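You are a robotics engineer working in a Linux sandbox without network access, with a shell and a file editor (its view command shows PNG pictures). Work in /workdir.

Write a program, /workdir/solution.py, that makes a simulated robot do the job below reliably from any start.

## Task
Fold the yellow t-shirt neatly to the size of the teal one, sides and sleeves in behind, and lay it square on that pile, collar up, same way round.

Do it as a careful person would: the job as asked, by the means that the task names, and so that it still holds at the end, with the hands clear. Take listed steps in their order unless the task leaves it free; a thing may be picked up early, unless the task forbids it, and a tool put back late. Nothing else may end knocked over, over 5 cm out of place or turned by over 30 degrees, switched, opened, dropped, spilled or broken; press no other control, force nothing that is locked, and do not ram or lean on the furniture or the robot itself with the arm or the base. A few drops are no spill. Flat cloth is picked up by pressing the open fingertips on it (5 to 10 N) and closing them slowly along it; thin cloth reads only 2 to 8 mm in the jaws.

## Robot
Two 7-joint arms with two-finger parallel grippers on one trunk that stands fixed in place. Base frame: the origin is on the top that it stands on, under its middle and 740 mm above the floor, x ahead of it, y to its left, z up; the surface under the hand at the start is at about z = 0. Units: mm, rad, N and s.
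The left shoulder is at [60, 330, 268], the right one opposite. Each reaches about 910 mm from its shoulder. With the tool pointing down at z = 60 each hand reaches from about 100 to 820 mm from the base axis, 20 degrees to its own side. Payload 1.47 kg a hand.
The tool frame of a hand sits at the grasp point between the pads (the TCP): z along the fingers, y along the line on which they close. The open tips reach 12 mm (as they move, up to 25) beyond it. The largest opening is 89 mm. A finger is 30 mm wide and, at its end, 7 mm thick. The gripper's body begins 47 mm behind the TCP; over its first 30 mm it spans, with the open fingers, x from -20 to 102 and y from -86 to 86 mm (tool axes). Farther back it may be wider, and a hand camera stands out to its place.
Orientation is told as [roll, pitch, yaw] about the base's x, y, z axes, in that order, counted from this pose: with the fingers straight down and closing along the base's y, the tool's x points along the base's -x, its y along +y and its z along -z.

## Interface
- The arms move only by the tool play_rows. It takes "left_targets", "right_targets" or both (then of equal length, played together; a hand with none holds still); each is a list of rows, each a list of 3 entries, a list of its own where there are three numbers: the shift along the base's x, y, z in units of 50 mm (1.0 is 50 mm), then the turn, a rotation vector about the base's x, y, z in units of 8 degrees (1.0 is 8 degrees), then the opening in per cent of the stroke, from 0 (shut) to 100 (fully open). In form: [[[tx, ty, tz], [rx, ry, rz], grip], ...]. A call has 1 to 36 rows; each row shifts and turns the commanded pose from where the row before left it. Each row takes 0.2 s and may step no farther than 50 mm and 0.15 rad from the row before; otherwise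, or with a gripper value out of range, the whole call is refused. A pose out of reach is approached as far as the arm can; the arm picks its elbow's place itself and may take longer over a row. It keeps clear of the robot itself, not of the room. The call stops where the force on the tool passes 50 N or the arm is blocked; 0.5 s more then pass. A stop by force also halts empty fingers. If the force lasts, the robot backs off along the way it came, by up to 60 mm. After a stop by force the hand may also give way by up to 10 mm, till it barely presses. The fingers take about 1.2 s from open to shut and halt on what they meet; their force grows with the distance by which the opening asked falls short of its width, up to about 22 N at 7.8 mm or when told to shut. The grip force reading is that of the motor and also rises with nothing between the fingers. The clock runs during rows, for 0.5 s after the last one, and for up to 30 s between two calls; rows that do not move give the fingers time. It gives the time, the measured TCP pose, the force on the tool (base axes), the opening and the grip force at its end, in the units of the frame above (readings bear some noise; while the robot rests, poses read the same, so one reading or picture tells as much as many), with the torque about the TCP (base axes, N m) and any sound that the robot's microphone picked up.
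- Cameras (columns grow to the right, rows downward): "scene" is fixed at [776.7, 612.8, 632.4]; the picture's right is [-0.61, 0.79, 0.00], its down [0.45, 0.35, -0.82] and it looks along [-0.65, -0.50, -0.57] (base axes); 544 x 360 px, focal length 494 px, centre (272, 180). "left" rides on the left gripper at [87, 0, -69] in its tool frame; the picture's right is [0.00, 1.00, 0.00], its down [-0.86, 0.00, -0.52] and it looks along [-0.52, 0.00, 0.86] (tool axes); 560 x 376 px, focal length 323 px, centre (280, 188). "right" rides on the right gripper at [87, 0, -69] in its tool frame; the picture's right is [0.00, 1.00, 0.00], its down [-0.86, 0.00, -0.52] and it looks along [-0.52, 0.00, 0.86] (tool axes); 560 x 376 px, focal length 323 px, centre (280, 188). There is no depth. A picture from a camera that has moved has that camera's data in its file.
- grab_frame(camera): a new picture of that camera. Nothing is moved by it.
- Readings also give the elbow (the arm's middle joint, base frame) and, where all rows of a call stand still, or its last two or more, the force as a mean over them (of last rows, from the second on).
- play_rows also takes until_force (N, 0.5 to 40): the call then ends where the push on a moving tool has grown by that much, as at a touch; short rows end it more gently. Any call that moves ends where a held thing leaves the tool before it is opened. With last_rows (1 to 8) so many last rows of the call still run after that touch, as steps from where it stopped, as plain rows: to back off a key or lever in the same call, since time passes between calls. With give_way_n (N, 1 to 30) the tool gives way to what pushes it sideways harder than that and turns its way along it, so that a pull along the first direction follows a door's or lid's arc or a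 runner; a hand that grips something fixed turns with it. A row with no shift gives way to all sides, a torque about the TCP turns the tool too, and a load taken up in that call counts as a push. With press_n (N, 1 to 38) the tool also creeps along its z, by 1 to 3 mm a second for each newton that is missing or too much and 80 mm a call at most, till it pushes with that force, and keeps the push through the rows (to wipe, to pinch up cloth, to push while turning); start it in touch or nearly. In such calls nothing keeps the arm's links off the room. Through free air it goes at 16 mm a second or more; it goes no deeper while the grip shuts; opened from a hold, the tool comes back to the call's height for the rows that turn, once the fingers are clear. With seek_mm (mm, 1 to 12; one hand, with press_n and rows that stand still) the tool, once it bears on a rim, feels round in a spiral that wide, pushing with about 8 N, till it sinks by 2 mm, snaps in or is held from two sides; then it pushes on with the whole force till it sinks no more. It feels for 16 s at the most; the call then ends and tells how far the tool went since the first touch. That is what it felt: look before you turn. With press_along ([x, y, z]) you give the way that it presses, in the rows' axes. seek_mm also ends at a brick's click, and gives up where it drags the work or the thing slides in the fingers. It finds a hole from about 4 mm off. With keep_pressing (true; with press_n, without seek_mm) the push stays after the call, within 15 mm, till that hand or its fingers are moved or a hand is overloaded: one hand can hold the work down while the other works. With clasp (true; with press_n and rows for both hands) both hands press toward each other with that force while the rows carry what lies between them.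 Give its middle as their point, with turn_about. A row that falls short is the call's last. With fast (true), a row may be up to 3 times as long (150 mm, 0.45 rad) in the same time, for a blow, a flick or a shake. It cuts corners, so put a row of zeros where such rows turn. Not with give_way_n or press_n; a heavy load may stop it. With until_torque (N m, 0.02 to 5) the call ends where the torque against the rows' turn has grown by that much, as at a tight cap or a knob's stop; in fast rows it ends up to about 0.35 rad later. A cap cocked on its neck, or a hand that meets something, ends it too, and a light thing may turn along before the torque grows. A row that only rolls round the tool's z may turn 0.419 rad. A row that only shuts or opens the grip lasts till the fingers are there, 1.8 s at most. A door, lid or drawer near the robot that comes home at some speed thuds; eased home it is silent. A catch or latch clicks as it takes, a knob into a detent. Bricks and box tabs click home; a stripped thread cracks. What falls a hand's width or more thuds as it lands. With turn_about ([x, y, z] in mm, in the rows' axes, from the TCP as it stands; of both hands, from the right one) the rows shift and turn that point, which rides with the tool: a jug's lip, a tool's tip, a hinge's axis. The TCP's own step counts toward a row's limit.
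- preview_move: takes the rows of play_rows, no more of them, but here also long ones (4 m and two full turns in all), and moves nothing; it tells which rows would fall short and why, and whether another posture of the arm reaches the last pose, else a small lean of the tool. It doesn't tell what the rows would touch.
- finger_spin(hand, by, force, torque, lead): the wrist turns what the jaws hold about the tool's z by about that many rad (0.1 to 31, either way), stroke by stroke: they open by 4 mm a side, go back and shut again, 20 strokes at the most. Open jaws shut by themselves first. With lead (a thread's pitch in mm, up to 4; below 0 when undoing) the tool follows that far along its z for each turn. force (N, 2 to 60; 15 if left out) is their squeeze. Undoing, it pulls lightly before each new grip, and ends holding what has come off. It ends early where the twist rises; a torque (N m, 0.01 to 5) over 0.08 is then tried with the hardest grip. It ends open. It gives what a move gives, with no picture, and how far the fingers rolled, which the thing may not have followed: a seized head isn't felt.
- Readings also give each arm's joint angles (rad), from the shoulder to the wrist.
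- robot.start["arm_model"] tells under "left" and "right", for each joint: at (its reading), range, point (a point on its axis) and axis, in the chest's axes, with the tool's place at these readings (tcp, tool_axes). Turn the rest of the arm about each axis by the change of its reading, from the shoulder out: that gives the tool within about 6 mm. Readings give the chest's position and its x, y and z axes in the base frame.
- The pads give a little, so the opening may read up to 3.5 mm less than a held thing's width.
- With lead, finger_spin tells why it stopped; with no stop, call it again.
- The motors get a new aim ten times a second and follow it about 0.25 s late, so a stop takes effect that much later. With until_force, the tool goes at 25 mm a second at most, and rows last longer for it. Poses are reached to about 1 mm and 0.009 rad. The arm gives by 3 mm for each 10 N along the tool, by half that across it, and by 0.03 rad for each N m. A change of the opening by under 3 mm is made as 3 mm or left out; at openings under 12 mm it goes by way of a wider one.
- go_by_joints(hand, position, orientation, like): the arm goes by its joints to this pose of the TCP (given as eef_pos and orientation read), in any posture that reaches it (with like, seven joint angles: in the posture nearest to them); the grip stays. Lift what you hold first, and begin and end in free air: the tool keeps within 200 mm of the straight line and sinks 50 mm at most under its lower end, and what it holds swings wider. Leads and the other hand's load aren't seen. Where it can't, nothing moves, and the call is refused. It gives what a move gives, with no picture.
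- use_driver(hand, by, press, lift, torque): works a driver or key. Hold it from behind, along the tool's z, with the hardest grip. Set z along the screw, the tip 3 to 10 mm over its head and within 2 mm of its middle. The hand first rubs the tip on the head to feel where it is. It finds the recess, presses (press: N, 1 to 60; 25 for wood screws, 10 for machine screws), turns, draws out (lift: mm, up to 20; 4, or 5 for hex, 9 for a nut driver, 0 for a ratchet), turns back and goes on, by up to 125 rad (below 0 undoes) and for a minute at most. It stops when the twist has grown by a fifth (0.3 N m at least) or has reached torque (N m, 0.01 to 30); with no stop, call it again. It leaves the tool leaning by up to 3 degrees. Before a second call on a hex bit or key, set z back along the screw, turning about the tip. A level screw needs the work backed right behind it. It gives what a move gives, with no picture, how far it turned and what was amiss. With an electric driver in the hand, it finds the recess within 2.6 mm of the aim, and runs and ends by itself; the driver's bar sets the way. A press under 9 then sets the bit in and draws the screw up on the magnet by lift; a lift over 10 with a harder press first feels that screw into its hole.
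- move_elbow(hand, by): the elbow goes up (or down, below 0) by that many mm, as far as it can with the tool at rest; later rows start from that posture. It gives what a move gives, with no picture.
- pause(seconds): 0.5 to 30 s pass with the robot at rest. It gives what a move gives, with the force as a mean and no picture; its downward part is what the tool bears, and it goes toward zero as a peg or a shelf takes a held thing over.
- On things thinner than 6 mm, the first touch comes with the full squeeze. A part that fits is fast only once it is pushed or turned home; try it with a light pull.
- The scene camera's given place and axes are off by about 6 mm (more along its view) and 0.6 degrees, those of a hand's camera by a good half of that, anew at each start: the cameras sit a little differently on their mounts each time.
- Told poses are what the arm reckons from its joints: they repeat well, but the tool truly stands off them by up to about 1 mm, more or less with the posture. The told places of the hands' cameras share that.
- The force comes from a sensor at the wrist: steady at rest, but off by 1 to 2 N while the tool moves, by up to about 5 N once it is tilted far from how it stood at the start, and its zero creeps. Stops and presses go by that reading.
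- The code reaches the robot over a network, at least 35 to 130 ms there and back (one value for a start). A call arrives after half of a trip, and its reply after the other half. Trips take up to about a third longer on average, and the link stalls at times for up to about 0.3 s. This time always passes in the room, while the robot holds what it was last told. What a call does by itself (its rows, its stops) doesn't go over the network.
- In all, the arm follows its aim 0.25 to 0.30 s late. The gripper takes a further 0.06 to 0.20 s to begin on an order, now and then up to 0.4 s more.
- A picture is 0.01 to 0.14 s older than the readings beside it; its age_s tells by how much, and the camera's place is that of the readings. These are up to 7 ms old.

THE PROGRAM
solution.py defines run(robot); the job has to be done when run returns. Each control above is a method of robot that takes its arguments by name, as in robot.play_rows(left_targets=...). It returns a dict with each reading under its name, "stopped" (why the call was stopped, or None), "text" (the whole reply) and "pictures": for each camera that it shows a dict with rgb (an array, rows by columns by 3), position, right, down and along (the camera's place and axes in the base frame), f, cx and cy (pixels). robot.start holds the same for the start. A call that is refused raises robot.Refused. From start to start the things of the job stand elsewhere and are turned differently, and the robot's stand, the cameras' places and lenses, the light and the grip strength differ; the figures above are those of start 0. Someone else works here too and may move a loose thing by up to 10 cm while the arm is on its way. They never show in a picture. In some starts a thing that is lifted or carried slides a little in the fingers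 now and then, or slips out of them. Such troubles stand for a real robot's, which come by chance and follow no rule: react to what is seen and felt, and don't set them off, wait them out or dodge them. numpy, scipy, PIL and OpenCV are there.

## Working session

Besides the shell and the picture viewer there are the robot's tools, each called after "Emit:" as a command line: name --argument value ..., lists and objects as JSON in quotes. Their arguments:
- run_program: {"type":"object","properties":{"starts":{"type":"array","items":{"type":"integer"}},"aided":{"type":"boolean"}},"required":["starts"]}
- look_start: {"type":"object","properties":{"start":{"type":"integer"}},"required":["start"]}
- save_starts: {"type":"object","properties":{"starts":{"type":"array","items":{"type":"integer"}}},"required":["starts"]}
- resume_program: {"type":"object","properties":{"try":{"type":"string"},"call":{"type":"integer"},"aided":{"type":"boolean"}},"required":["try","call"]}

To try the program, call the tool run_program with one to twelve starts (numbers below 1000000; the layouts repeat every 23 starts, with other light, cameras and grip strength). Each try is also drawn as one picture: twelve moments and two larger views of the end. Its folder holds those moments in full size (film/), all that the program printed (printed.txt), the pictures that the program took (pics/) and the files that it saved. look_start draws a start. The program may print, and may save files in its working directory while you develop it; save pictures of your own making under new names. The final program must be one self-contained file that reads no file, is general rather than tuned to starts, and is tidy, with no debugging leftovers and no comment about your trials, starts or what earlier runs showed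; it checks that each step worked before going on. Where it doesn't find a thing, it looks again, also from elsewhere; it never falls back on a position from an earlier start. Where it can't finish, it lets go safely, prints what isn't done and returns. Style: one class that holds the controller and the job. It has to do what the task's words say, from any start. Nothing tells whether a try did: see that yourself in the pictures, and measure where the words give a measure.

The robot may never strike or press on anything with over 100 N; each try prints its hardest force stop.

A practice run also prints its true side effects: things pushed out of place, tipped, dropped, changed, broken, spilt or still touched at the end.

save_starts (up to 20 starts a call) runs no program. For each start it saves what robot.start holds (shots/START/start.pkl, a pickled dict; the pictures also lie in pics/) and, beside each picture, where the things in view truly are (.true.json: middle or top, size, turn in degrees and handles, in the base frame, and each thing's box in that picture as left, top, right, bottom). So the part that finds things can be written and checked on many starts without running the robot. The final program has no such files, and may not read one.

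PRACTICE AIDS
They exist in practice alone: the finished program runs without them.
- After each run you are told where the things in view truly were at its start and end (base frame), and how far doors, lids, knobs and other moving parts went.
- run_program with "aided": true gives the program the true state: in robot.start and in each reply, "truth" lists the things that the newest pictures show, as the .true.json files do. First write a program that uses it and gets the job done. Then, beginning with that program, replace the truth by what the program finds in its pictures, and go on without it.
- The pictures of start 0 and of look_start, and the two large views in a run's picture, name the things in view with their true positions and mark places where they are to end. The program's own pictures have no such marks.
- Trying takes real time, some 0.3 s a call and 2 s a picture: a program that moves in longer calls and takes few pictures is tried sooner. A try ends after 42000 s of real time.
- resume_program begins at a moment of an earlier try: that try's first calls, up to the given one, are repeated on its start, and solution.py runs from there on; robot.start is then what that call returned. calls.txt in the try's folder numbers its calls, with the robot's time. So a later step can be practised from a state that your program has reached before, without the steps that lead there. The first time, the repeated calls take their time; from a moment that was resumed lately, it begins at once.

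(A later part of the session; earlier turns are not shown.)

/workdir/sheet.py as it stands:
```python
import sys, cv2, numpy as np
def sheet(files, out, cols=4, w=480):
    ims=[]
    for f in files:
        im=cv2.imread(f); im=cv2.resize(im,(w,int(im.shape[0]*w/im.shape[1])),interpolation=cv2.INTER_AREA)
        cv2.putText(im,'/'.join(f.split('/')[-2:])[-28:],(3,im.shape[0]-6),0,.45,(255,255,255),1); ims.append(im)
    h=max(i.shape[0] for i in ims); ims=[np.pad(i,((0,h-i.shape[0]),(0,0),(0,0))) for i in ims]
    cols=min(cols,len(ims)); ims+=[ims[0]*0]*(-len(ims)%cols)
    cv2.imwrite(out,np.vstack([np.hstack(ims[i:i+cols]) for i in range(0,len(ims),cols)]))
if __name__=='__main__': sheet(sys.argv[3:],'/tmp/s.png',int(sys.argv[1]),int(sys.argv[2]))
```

View /tmp/s.png

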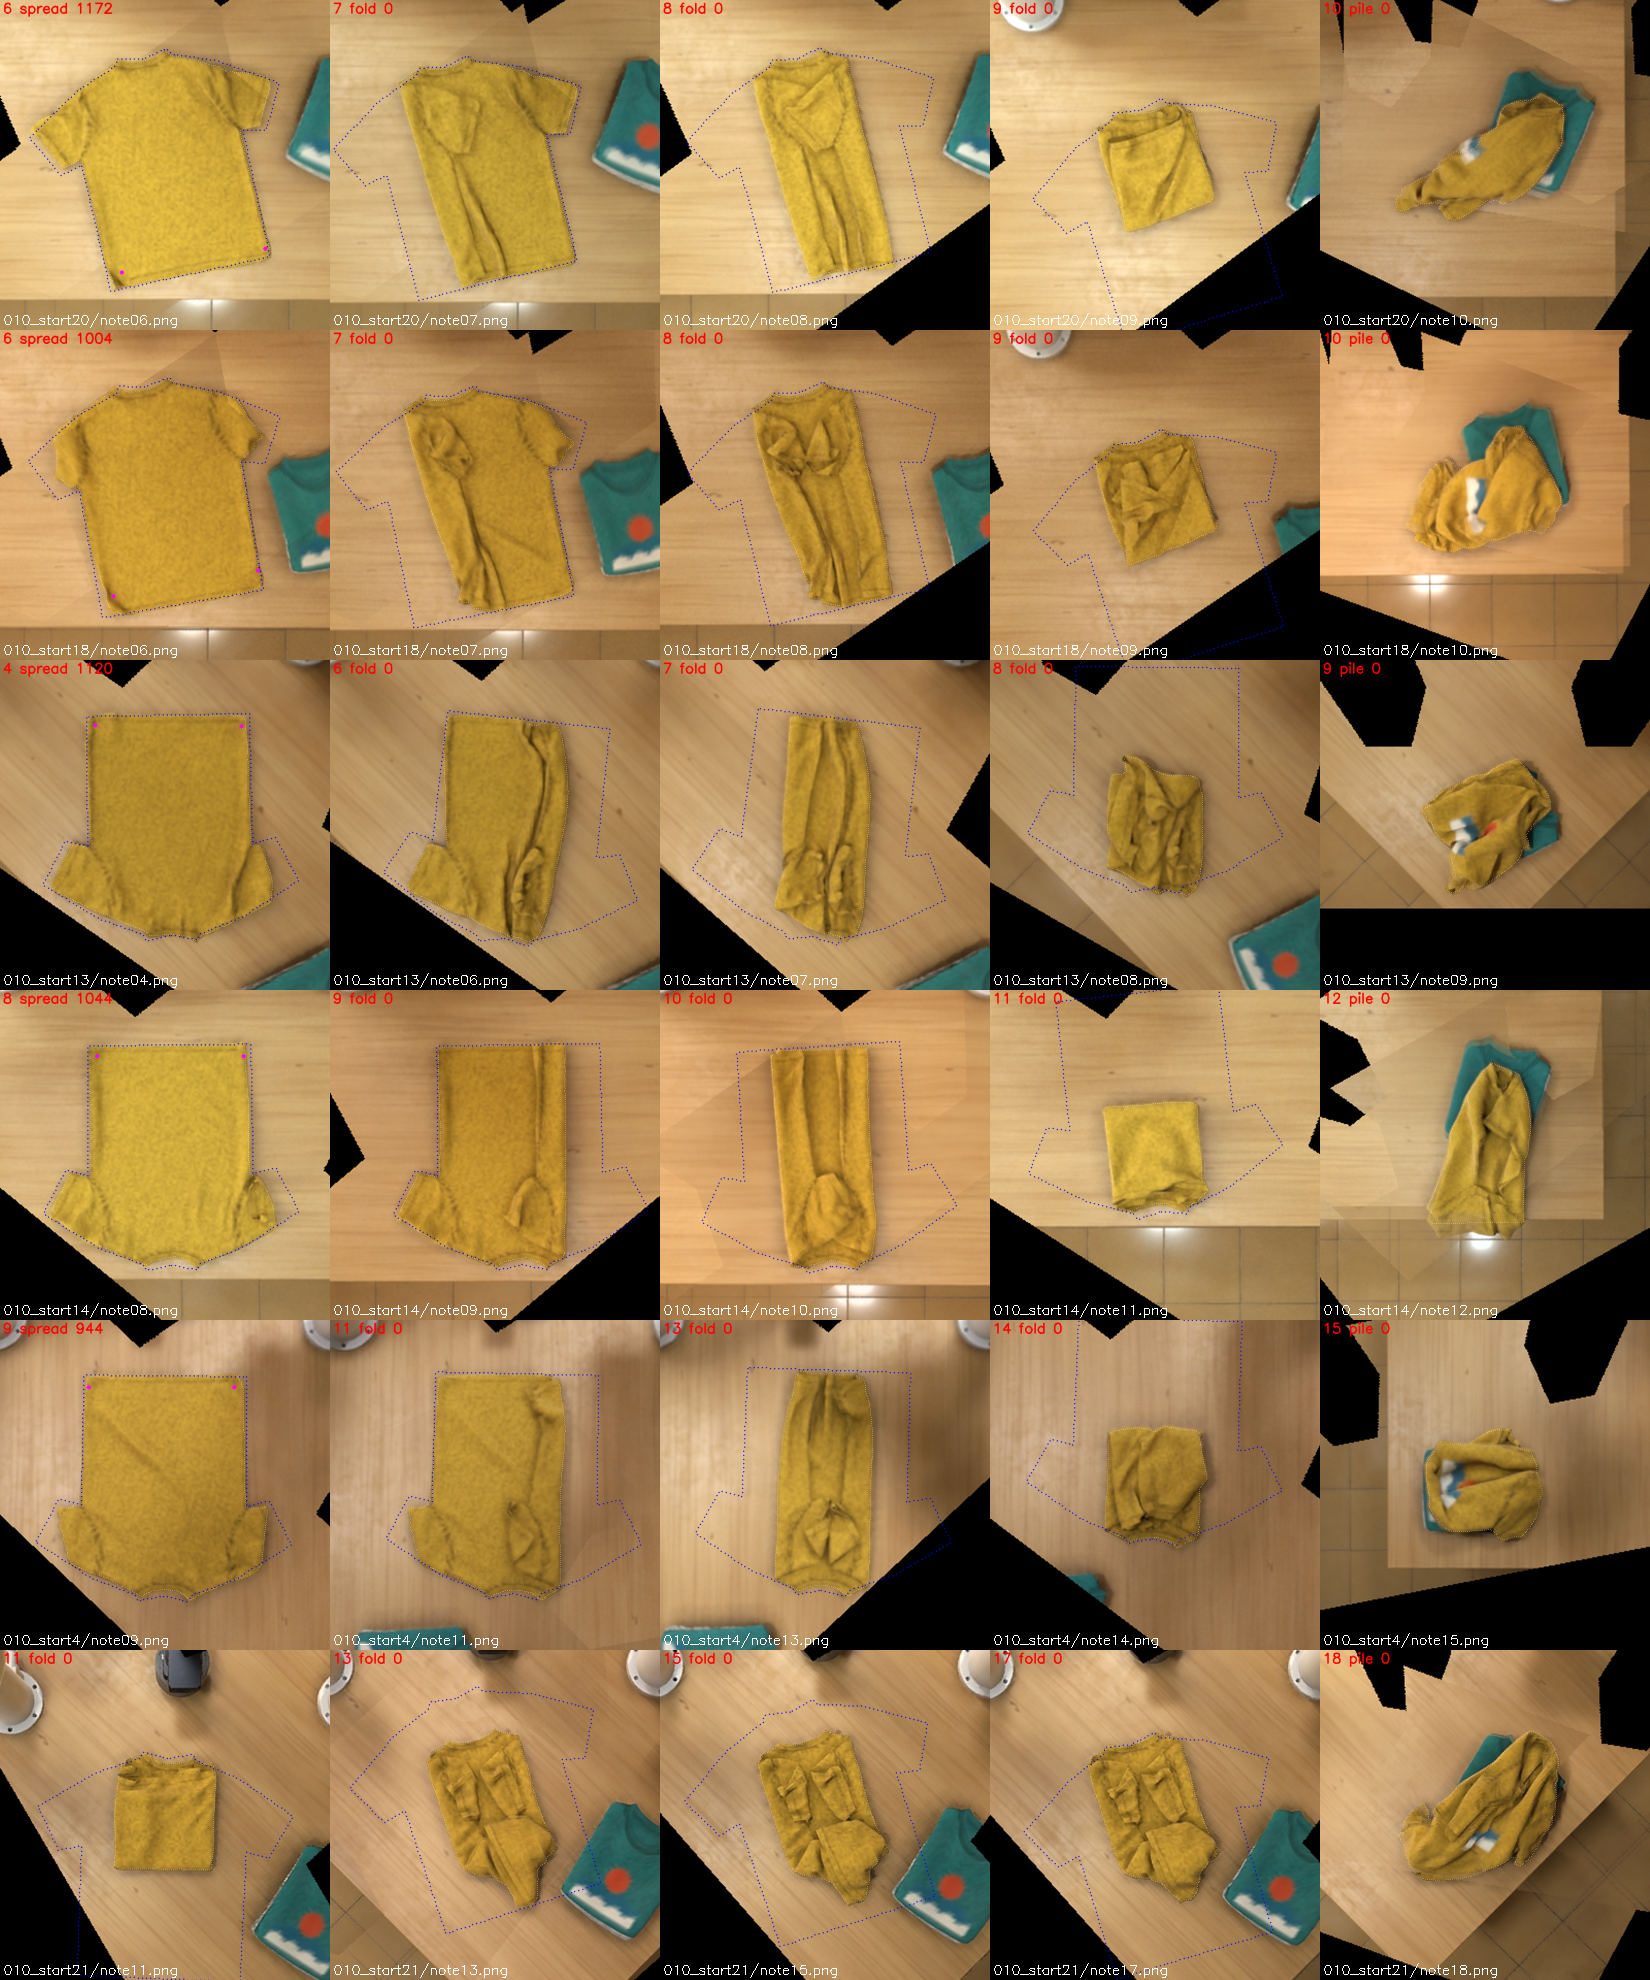

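```bash
cd /workdir; for s in 20 18 14 4; do echo == $s; awk '/^NOTE [0-9]+ fold folds=\[1.0, -1.0, 0.0\]/{p=1} p' runs/010_start$s/log.txt | grep -vE "truth|preview|fly|park" | sed -E 's/<genexpr>\///g; s/step\/stack\///; s/carry\/carry\///' | cut -c1-170 | head -22; done; python3 - <<'E'
import glob,re,os,cv2,numpy as np
rows=[]
for s in (20,18,14,4,13):
    d=f'runs/010_start{s}'
    fs=sorted(glob.glob(d+'/scene*'))[-6:]
    rows+=fs
os.system('python3 sheet.py 6 330 '+' '.join(rows))
E
```

```text
== 20
NOTE 9 fold folds=[1.0, -1.0, 0.0] misfit=17.05 box=[189.58, 224.98] at (266-129j) 17
  #234 [6016|361.6] take n=22 L[289, -121, 99] F[-1, 0, 0] w64.9/0 R[260, -568, 324] F[0, 0, 0] w88.8/0
  sight left (281-124j) 0j
  #236 [6032|363.2] take n=4 L[290, -121, 44] F[-1, 0, 0] w64.9/0
  #237 [6066|364.6] take/pinch n=4 L[290, -122, 32] F[0, 0, 0] w64.9/0
  #238 [6111|366.0] take/pinch n=4 L[290, -122, 24] F[-1, 1, 6] w65.5/2
  #239 [6212|368.5] take/pinch n=7 L[317, -115, 28] F[-1, 0, 8] w3.1/13
  #240 [6293|370.5] carry/carry n=7 L[421, -77, 182] F[-1, 0, -1] w3.1/13
  #242 [6372|373.2] carry/carry n=10 L[493, 78, 266] F[-1, 0, 0] w3.1/12
  #244 [6451|376.5] carry/carry n=13 L[505, 238, 264] F[-1, 0, 0] w3.1/13
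  #246 [6524|379.0] carry/carry n=9 L[370, 289, 138] F[0, 0, 0] w3.1/12
  #248 [6563|380.2] carry/carry n=3 L[337, 301, 88] F[0, 0, 0] w3.1/13
  #250 [6610|381.9] carry/release/release n=2 L[337, 300, 88] F[-1, 0, 0] w30.0/0
  #251 [6647|383.3] carry/release/release n=4 L[337, 302, 163] F[-1, 0, 0] w30.0/0
  carry (42.0, -1, 1, True) True
NOTE 10 pile low=[39.15, 47.73] high=[114.01, 129.68] at (395+279j) -21
== 18
NOTE 9 fold folds=[1.0, -1.0, 0.0] misfit=10.6 box=[198.67, 234.93] at (281-137j) 18
  carry (42.0, -1, 2, True) False
  #231 [6327|358.3] take n=22 L[301, -131, 99] F[0, 0, 0] w64.9/0 R[259, -567, 324] F[0, 0, 0] w88.8/0
  sight left (292-134j) (-4-2j)
  #233 [6346|359.9] take n=4 L[297, -133, 44] F[0, 0, 0] w64.9/0
  #234 [6375|361.3] take/pinch n=4 L[297, -132, 32] F[0, 0, 0] w64.9/0
  #235 [6416|362.7] take/pinch n=4 L[298, -133, 24] F[0, 1, 5] w65.5/2
  #236 [6508|365.3] take/pinch n=7 L[324, -128, 29] F[-3, 1, 11] w3.7/6
  #237 [6573|367.4] carry/carry n=7 L[434, -84, 187] F[0, 0, -1] w3.2/4
  #239 [6653|370.6] carry/carry n=12 L[564, 67, 271] F[0, 0, -1] w3.2/4
  #241 [6728|374.3] carry/carry n=15 L[630, 260, 271] F[0, 0, -1] w3.2/3
  #243 [6785|377.0] carry/carry n=10 L[484, 224, 138] F[0, 0, -1] w3.2/4
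  #245 [6820|378.3] carry/carry n=3 L[450, 216, 88] F[1, 0, 0] w3.2/4
  #247 [6859|379.9] carry/release/release n=2 L[450, 216, 88] F[0, 0, 0] w29.9/0
  #248 [6888|381.4] carry/release/release n=4 L[450, 216, 162] F[0, 0, 0] w29.9/0
  carry (42.0, -1, 1, True) True
NOTE 10 pile low=[27.91, 45.23] high=[143.91, 33.63] at (512+231j) 14
== 14
NOTE 11 fold folds=[1.0, -1.0, 0.0] misfit=19.75 box=[182.52, 213.77] at (667+30j) -173
  #279 [7193|451.0] take n=19 L[627, 24, 98] F[-1, 0, -1] w80.0/0 R[259, -567, 324] F[0, 0, 0] w88.8/0
  sight left (644+28j) (2-6j)
  #281 [7228|453.4] take n=4 L[629, 20, 46] F[0, 0, 0] w80.0/0
  #282 [7262|454.7] take/pinch n=4 L[629, 20, 32] F[0, 0, 0] w80.0/0
  #283 [7301|456.1] take/pinch n=4 L[629, 19, 24] F[-1, 1, 6] w80.8/2
  #284 [7406|458.8] take/pinch n=7 L[598, 15, 31] F[2, 1, 13] w4.8/9
  #285 [7459|460.7] carry/carry n=6 L[477, 9, 149] F[0, 0, -1] w4.5/7
  #287 [7519|463.6] carry/carry n=11 L[604, 293, 235] F[0, 0, -1] w4.5/8
  #289 [7588|466.8] carry/carry n=13 L[549, 605, 235] F[0, 0, -1] w4.5/8
  #291 [7636|469.1] carry/carry n=8 L[440, 637, 138] F[0, 0, -1] w4.5/7
  #293 [7669|470.4] carry/carry n=3 L[406, 648, 88] F[0, 0, 0] w4.5/7
  #295 [7718|472.3] carry/release/release n=2 L[406, 648, 88] F[0, 0, 0] w29.5/0
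  #296 [7752|474.2] carry/release/release n=6 L[339, 669, 163] F[0, 0, 0] w29.5/0
  carry (42.0, -1, 1, True) True
NOTE 12 pile low=[-30.44, 53.5] high=[-27.72, 162.08] at (443+637j) -17
== 4
NOTE 14 fold folds=[1.0, -1.0, 0.0] misfit=11.71 box=[193.97, 233.63] at (600+6j) 178
  #345 [8448|551.0] take n=19 L[260, 568, 325] F[0, 1, 0] w88.8/0 R[380, 18, 100] F[0, 0, 0] w64.8/0
  sight right (372+19j) -10j
  #347 [8479|553.4] take n=4 R[381, 10, 43] F[0, 0, 0] w64.8/0
  #348 [8505|554.8] take/pinch n=4 R[381, 10, 31] F[0, 0, 0] w64.8/0
  #349 [8535|556.2] take/pinch n=4 R[383, 11, 23] F[0, 0, 6] w65.5/2
  #350 [8609|558.3] take/pinch n=7 R[411, 11, 28] F[-3, 0, 12] w5.9/20
  #351 [8660|560.3] carry/carry n=7 R[519, 12, 202] F[0, 1, -1] w5.5/19
  #353 [8705|562.4] carry/carry n=7 R[629, -20, 287] F[0, 0, -1] w5.5/18
  #355 [8766|565.3] carry/carry n=11 R[731, -76, 284] F[0, 0, -1] w5.2/18
  #357 [8823|568.0] carry/carry n=10 R[740, -239, 138] F[0, 1, 0] w5.2/19
  #359 [8855|569.4] carry/carry n=3 R[741, -274, 87] F[0, 1, 0] w5.5/18
  #361 [8889|570.9] carry/release/release n=2 R[741, -275, 88] F[0, 0, 0] w29.6/0
  #362 [8914|572.4] carry/release/release n=4 R[741, -275, 162] F[0, 0, 0] w29.6/0
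  carry (42.0, 1, 1, True) True
NOTE 15 pile low=[-8.92, -16.89] high=[21.11, -15.67] at (740-196j) -89
```

View /tmp/s.png

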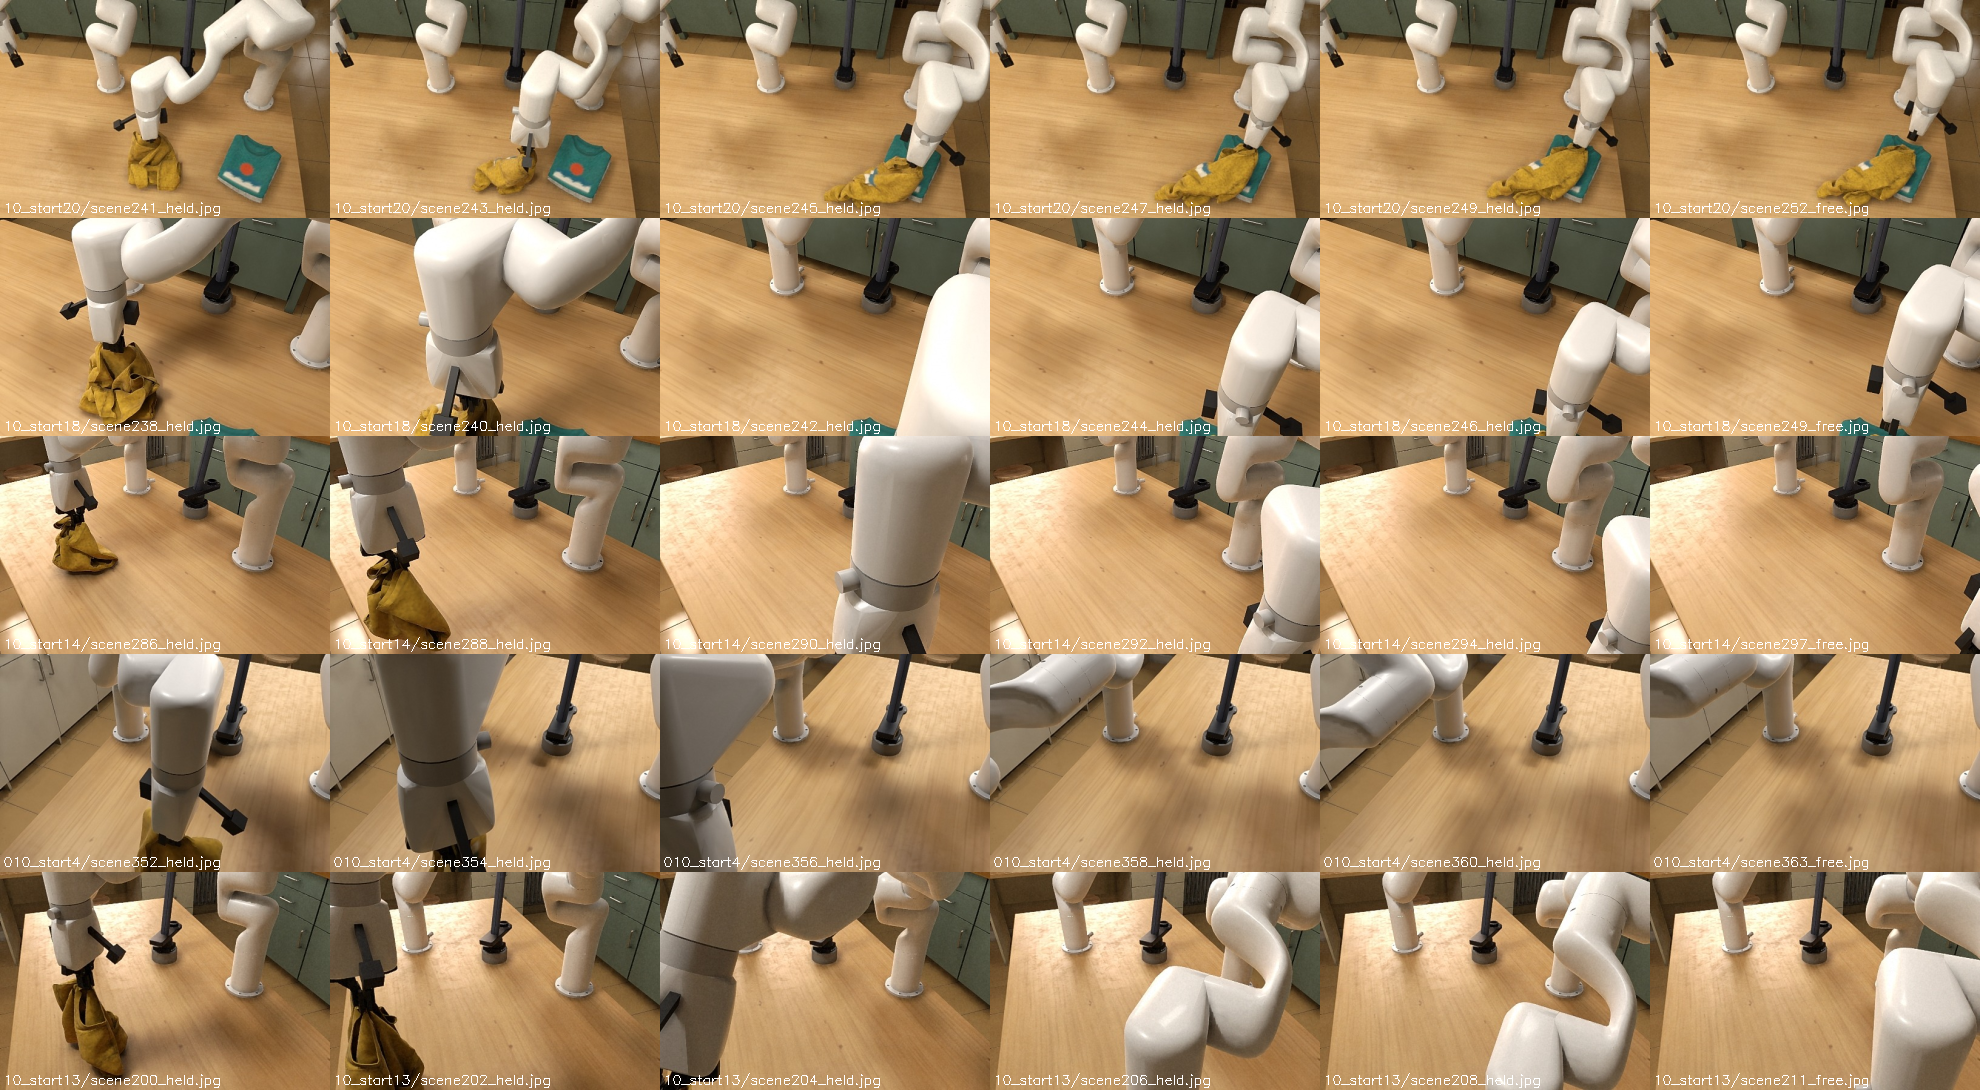

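```bash
cd /workdir; f(){ awk "/^NOTE $2 /{p=1} /^NOTE $3 /{exit} p" runs/010_start$1/log.txt | grep -vE "preview|fly|park" | sed -E 's/<genexpr>\///g; s/step\///; s/fold_(half|side)\/flip\///' | cut -c1-${4:-170}; }; f 10 8 10 | grep -v truth; f 19 7 9| grep -v truth; f 19 11 13| grep -v truth;  f 3 7 12| grep -v truth; f 21 9 13 | grep -v truth; f 0 5 7 | grep -v truth;  grep -A3 -m2 "NOTE.*no clear" runs/010_start3/log.txt | cut -c1-300; python3 sheet.py 5 390 runs/010_start10/note{06,08,10,12}.png runs/010_start19/note{06,07,09,13,20,22}.png runs/010_start3/note{06,07,09}.png runs/010_start21/note{09,11}.png
```

```text
NOTE 8 fold folds=[1.0, -1.0] misfit=14.54 box=[208.35, 437.61] at (237+29j) 8
  #207 [5640|321.4] take n=16 L[248, 113, 99] F[0, 0, 0] w40.0/0 R[255, -50, 99] F[0, 0, 0] w39.6/0
  sight left (247+114j) (-8+2j)
  sight right (254-50j) (-6+2j)
  #210 [5673|324.4] take n=4 L[240, 116, 35] F[0, 0, 0] w40.0/0 R[247, -48, 35] F[0, 0, 0] w39.6/0
  #211 [5707|325.9] take/pinch n=4 L[240, 115, 28] F[1, 1, 5] w40.4/1 R[248, -48, 27] F[0, -2, 6] w39.6/0
  #212 [5764|327.9] take/pinch n=7 L[257, 117, 28] F[0, 1, 7] w0.0/22 R[264, -44, 28] F[-2, -1, 8] w1.6/28
NOTE 9 hitch the fingers caught no cloth 
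  #213 [5861|332.1] let_go n=3 L[256, 117, 29] F[1, 0, 0] w45.2/0 R[265, -44, 29] F[0, 0, 0] w45.2/0
  #214 [5892|333.3] let_go n=3 L[256, 117, 29] F[1, 0, 1] w45.2/0 R[265, -44, 29] F[0, 0, 0] w45.2/0
  pile (764+394j) yaw 50 size (190+233j) edges [(-45, np.float64(538.0)), (45, np.float64(978.0)), (135, np.float64(286.0))]
NOTE 7 fold folds=[1.0] misfit=8.81 box=[332.15, 438.89] at (702-69j) -177
  #179 [5021|278.5] take n=28 L[595, -299, 94] F[0, -1, 0] w41.6/0 R[308, -240, 99] F[0, 0, 0] w34.0/0
  sight left (603-315j) (2-4j)
  sight right (308-240j) 0j
  #182 [5045|280.1] take n=4 L[595, -303, 27] F[0, 0, 4] w43.2/0 R[309, -240, 30] F[0, 0, 0] w34.0/0
  #183 [5082|281.5] take/pinch n=4 L[597, -305, 23] F[0, 0, 3] w43.6/0 R[310, -240, 26] F[0, 1, 7] w34.3/1
  #184 [5128|282.9] take/pinch n=4 L[599, -307, 21] F[0, 1, 4] w43.9/0 R[310, -240, 26] F[0, 1, 7] w34.3/1
  #185 [5215|285.5] take/pinch n=7 L[600, -299, 26] F[-2, -2, 13] w0.0/18 R[309, -227, 26] F[1, -2, 6] w2.6/4
NOTE 8 hitch the fingers caught no cloth 
  #186 [5298|288.4] let_go n=3 L[601, -299, 29] F[1, -1, 3] w45.9/0 R[310, -227, 26] F[0, 0, 0] w44.6/0
  #187 [5327|289.7] let_go n=3 L[601, -299, 29] F[0, -1, 3] w45.9/0 R[310, -227, 26] F[0, 0, 0] w44.6/0
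  pile (354+223j) yaw 84 size (187+228j) edges [(-1, np.float64(734.0)), (89, np.float64(478.0))]
NOTE 11 fold folds=[1.0] misfit=20.44 box=[327.09, 434.81] at (709-86j) -179
  #233 [5837|370.8] take n=28 L[595, -305, 94] F[0, 0, 0] w41.9/0 R[312, -234, 100] F[0, 0, 0] w33.7/0
  sight left (604-322j) (8+0j)
  sight right (312-234j) 0j
  #236 [5869|373.5] take n=5 L[601, -307, 25] F[1, 0, 4] w43.6/0 R[313, -235, 30] F[0, 0, 0] w33.7/0
  #237 [5901|374.9] take/pinch n=4 L[602, -308, 23] F[-1, 1, 5] w43.9/0 R[314, -234, 25] F[-2, 2, 9] w34.6/1
  #238 [5963|377.1] take/pinch n=7 L[606, -299, 25] F[-3, -1, 11] w2.0/5 R[313, -222, 26] F[1, -1, 6] w2.6/4
  #239 [5995|378.5] fold_side/flip n=13 L[602, -237, 68] F[0, 0, 0] w0.0/0 R[311, -207, 47] F[0, 0, 0] w2.6/3 STOP stopped in row 5 (left hand): the held thing left the t
NOTE 12 hitch stopped in row 5 (left hand): the held thing left the tool; the commanded pose is now the measured one 
  #240 [6029|381.4] let_go n=3 L[600, -238, 67] F[0, 0, 0] w44.9/0 R[311, -208, 47] F[0, 0, 0] w45.2/0
  #241 [6033|382.6] let_go n=3 L[600, -238, 67] F[0, 0, 0] w44.9/0 R[311, -208, 47] F[0, 0, 0] w45.2/0
  pile (353+224j) yaw 85 size (187+229j) edges [(-1, np.float64(734.0)), (89, np.float64(478.0))]
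NOTE 7 fold folds=[1.0] misfit=10.97 box=[280.05, 441.43] at (277+211j) -12
  #185 [5350|288.5] take n=28 L[418, 364, 100] F[0, 0, 0] w42.3/0 R[685, 270, 86] F[0, -1, 0] w33.9/0
  sight left (417+368j) (-4-2j)
  sight right (701+285j) 0j
  #188 [5385|290.5] take n=5 L[412, 362, 30] F[0, 0, 1] w42.3/0 R[688, 274, 28] F[0, -2, 8] w34.3/0
  #189 [5436|291.9] take/pinch n=4 L[413, 362, 29] F[-1, 0, 6] w42.7/1 R[688, 274, 28] F[-2, -2, 9] w34.3/0
  #190 [5505|293.7] take/pinch n=7 L[411, 348, 31] F[0, 0, 3] w3.8/28 R[688, 265, 24] F[0, 0, 2] w0.0/22 STOP stopped in row 7 (right hand): the held thing left the tool;
NOTE 8 hitch stopped in row 7 (right hand): the held thing left the tool; the commanded pose is now the measured one 
  #191 [5567|295.8] let_go n=3 L[411, 347, 30] F[1, 0, 1] w44.4/0 R[688, 267, 31] F[0, 2, 8] w44.8/0
  #192 [5599|297.0] let_go n=3 L[411, 347, 30] F[1, 0, 1] w44.4/0 R[688, 267, 31] F[0, 2, 7] w44.8/0
  pile (306-201j) yaw -63 size (186+226j) edges [(0, np.float64(730.0)), (-90, np.float64(418.0))]
NOTE 9 fold folds=[1.0] misfit=11.04 box=[264.14, 437.46] at (277+212j) -12
  #208 [5721|327.1] take n=28 L[414, 351, 100] F[0, 0, 0] w42.3/0 R[688, 270, 84] F[0, 0, -1] w33.9/0
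  sight left (415+355j) (-6+0j)
  sight right (704+284j) 0j
  #211 [5769|329.8] take n=5 L[409, 351, 30] F[1, 0, 2] w42.3/0 R[692, 271, 29] F[0, -2, 7] w34.3/0
  #212 [5819|331.6] take/pinch n=4 L[409, 351, 28] F[0, 0, 6] w42.7/1 R[692, 273, 28] F[-2, -2, 8] w34.3/0
  #213 [5875|333.6] take/pinch n=7 L[406, 335, 30] F[1, 1, 6] w4.9/19 R[692, 264, 24] F[-2, -2, 7] w0.0/22
NOTE 10 hitch the fingers caught no cloth 
  #214 [5972|336.9] let_go n=3 L[406, 336, 31] F[0, 0, 0] w44.4/0 R[691, 267, 31] F[0, 1, 6] w44.8/0
  #215 [5999|338.1] let_go n=3 L[406, 336, 31] F[0, 0, 0] w44.4/0 R[691, 267, 31] F[0, 1, 6] w44.8/0
NOTE 11 hitch no clear way for the arms 
  #228 [6362|350.7] let_go n=3 L[259, 566, 321] F[0, 0, 0] w44.8/0 R[693, 266, 31] F[-1, 1, 6] w44.8/0
  #229 [6390|351.9] let_go n=3 L[259, 566, 321] F[0, 0, 0] w44.8/0 R[693, 266, 31] F[-1, 1, 6] w44.8/0
NOTE 9 fold folds=[1.0, -1.0, 0.0] misfit=12.72 box=[193.96, 228.02] at (153-20j) -5
  #245 [6166|377.9] carry/carry/take n=22 L[170, -22, 99] F[0, 0, 0] w52.0/0 R[259, -568, 324] F[0, 0, 0] w88.4/0
  sight left (169-21j) (-4-4j)
  #247 [6188|379.4] carry/carry/take n=4 L[167, -25, 44] F[0, 0, 0] w52.0/0
  #248 [6237|380.8] carry/carry/take/pinch n=4 L[167, -25, 34] F[0, 0, 0] w52.0/0
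  #249 [6282|382.2] carry/carry/take/pinch n=4 L[169, -26, 26] F[0, 1, 6] w52.4/1
  #250 [6345|384.2] carry/carry/take/pinch n=7 L[191, -29, 28] F[0, 0, 6] w0.0/19
NOTE 10 hitch the fingers caught no cloth 
  #251 [6434|387.1] let_go n=3 L[191, -29, 29] F[-1, 0, 1] w44.9/0 R[259, -568, 324] F[0, 0, 0] w44.5/0
  #252 [6474|388.4] let_go n=3 L[191, -29, 29] F[-1, 0, 1] w44.9/0 R[259, -568, 324] F[0, 0, 0] w44.5/0
  pile (464+261j) yaw 57 size (189+229j) edges [(-45, np.float64(542.0)), (45, np.float64(670.0))]
NOTE 11 fold folds=[1.0, -1.0, 0.0] misfit=12.91 box=[194.94, 226.43] at (166-27j) -2
  #268 [6572|415.4] carry/carry/take n=22 L[188, -29, 98] F[0, 0, 0] w52.0/0 R[259, -568, 324] F[0, 0, 0] w88.7/0
  sight left (185-29j) (-2-2j)
  #270 [6588|417.0] carry/carry/take n=4 L[186, -30, 44] F[0, 0, 0] w52.0/0
  #271 [6623|418.4] carry/carry/take/pinch n=4 L[186, -30, 34] F[0, 0, 0] w52.0/0
  #272 [6667|419.8] carry/carry/take/pinch n=4 L[187, -31, 26] F[1, 2, 7] w52.7/2
  #273 [6724|421.8] carry/carry/take/pinch n=7 L[208, -34, 29] F[-1, 1, 7] w2.0/9
  #274 [6767|423.8] carry/carry n=7 L[320, -32, 194] F[-1, 0, 0] w1.7/8
  #276 [6824|426.6] carry/carry n=10 L[458, 55, 273] F[0, 0, 0] w0.0/0 STOP stopped in row 10 (left hand): the held thing left the tool; the commanded pose is now the mea
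NOTE 12 hitch stopped in row 10 (left hand): the held thing left the tool; the commanded pose is now the measured one 
  #277 [6844|428.8] let_go n=3 L[458, 55, 273] F[0, 0, 0] w44.5/0 R[260, -568, 324] F[0, 0, 0] w44.9/0
  #278 [6847|430.0] let_go n=3 L[458, 55, 273] F[0, 0, 0] w44.5/0 R[260, -568, 324] F[0, 0, 0] w44.9/0
  pile (464+261j) yaw 57 size (189+229j) edges [(-45, np.float64(542.0)), (45, np.float64(670.0))]
NOTE 5 spread score=680.0 hems=[1.0, 1.0] sleeves=[0.0, 1.0] front=0.0 misfit=199.15 ends=[(200.86-61.26j), (279.72-509.56j)] at (89-99j) -47
  plan span 282 cost 165 at (555+0j) way -0 side -1
  #132 [4105|214.6] lay_out/lay_out/take n=29 L[487, -311, 98] F[1, 0, -1] w49.5/0 R[268, -520, 99] F[0, 0, 0] w50.0/0
  sight left (496-319j) (-2+0j)
  sight right (266-526j) 0j
  #135 [4173|217.0] lay_out/lay_out/take n=4 L[483, -313, 34] F[1, 0, 1] w49.5/0 R[267, -521, 36] F[0, 0, 0] w50.0/0
  #136 [4242|218.4] lay_out/lay_out/take/pinch n=4 L[483, -316, 32] F[-1, 1, 5] w50.5/1 R[268, -522, 26] F[-1, 1, 6] w50.5/1
  #137 [4394|221.0] lay_out/lay_out/take/pinch n=7 L[466, -316, 30] F[2, 2, 7] w0.0/18 R[274, -502, 29] F[0, -1, 6] w2.5/2
NOTE 6 hitch the fingers caught no cloth 
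  #138 [4569|224.1] let_go n=3 L[466, -317, 32] F[2, 0, 2] w45.5/0 R[274, -502, 30] F[0, 0, 0] w44.8/0
  #139 [4618|225.2] let_go n=3 L[466, -317, 32] F[2, 0, 1] w45.5/0 R[274, -502, 30] F[-1, 0, 0] w44.8/0
  pile (190+636j) yaw 84 size (187+227j) edges [(0, np.float64(590.0)), (90, np.float64(818.0)), (-90, np.float64(822.0))]
NOTE 11 hitch no clear way for the arms 
  truth {'centre': [485.0, 193.0, 6.0], 'corners': [[721.0, 287.0, 2.0], [359.0, 344.0, 11.0], [278.0, 119.0, 10.0], [688.0, 44.0, 2.0]], 'top_z': 33.0, 'own_corners': [[721.0, 287.0, 2.0], [687.0, 96.0, 14.0], [408.0, 167.0, 28.0], [412.0, 326.0, 1.0]], 'lies_open': 0.7, 'neck': [286.0, 202.0, 2.0]
  #228 [6362|350.7] let_go n=3 L[259, 566, 321] F[0, 0, 0] w44.8/0 R[693, 266, 31] F[-1, 1, 6] w44.8/0
  #229 [6390|351.9] let_go n=3 L[259, 566, 321] F[0, 0, 0] w44.8/0 R[693, 266, 31] F[-1, 1, 6] w44.8/0
--
NOTE 12 hitch no clear way for the arms 
  truth {'centre': [485.0, 193.0, 6.0], 'corners': [[721.0, 287.0, 2.0], [359.0, 344.0, 11.0], [278.0, 119.0, 10.0], [688.0, 44.0, 2.0]], 'top_z': 33.0, 'own_corners': [[721.0, 287.0, 2.0], [687.0, 96.0, 14.0], [408.0, 167.0, 28.0], [412.0, 326.0, 1.0]], 'lies_open': 0.7, 'neck': [286.0, 202.0, 2.0]
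  #240 [6527|357.4] let_go n=3 L[259, 566, 321] F[0, 0, 0] w44.8/0 R[693, 266, 31] F[-2, 0, 6] w44.8/0
  #241 [6555|358.6] let_go n=3 L[259, 566, 321] F[0, 0, 0] w44.8/0 R[693, 266, 31] F[-2, 0, 6] w44.8/0
```

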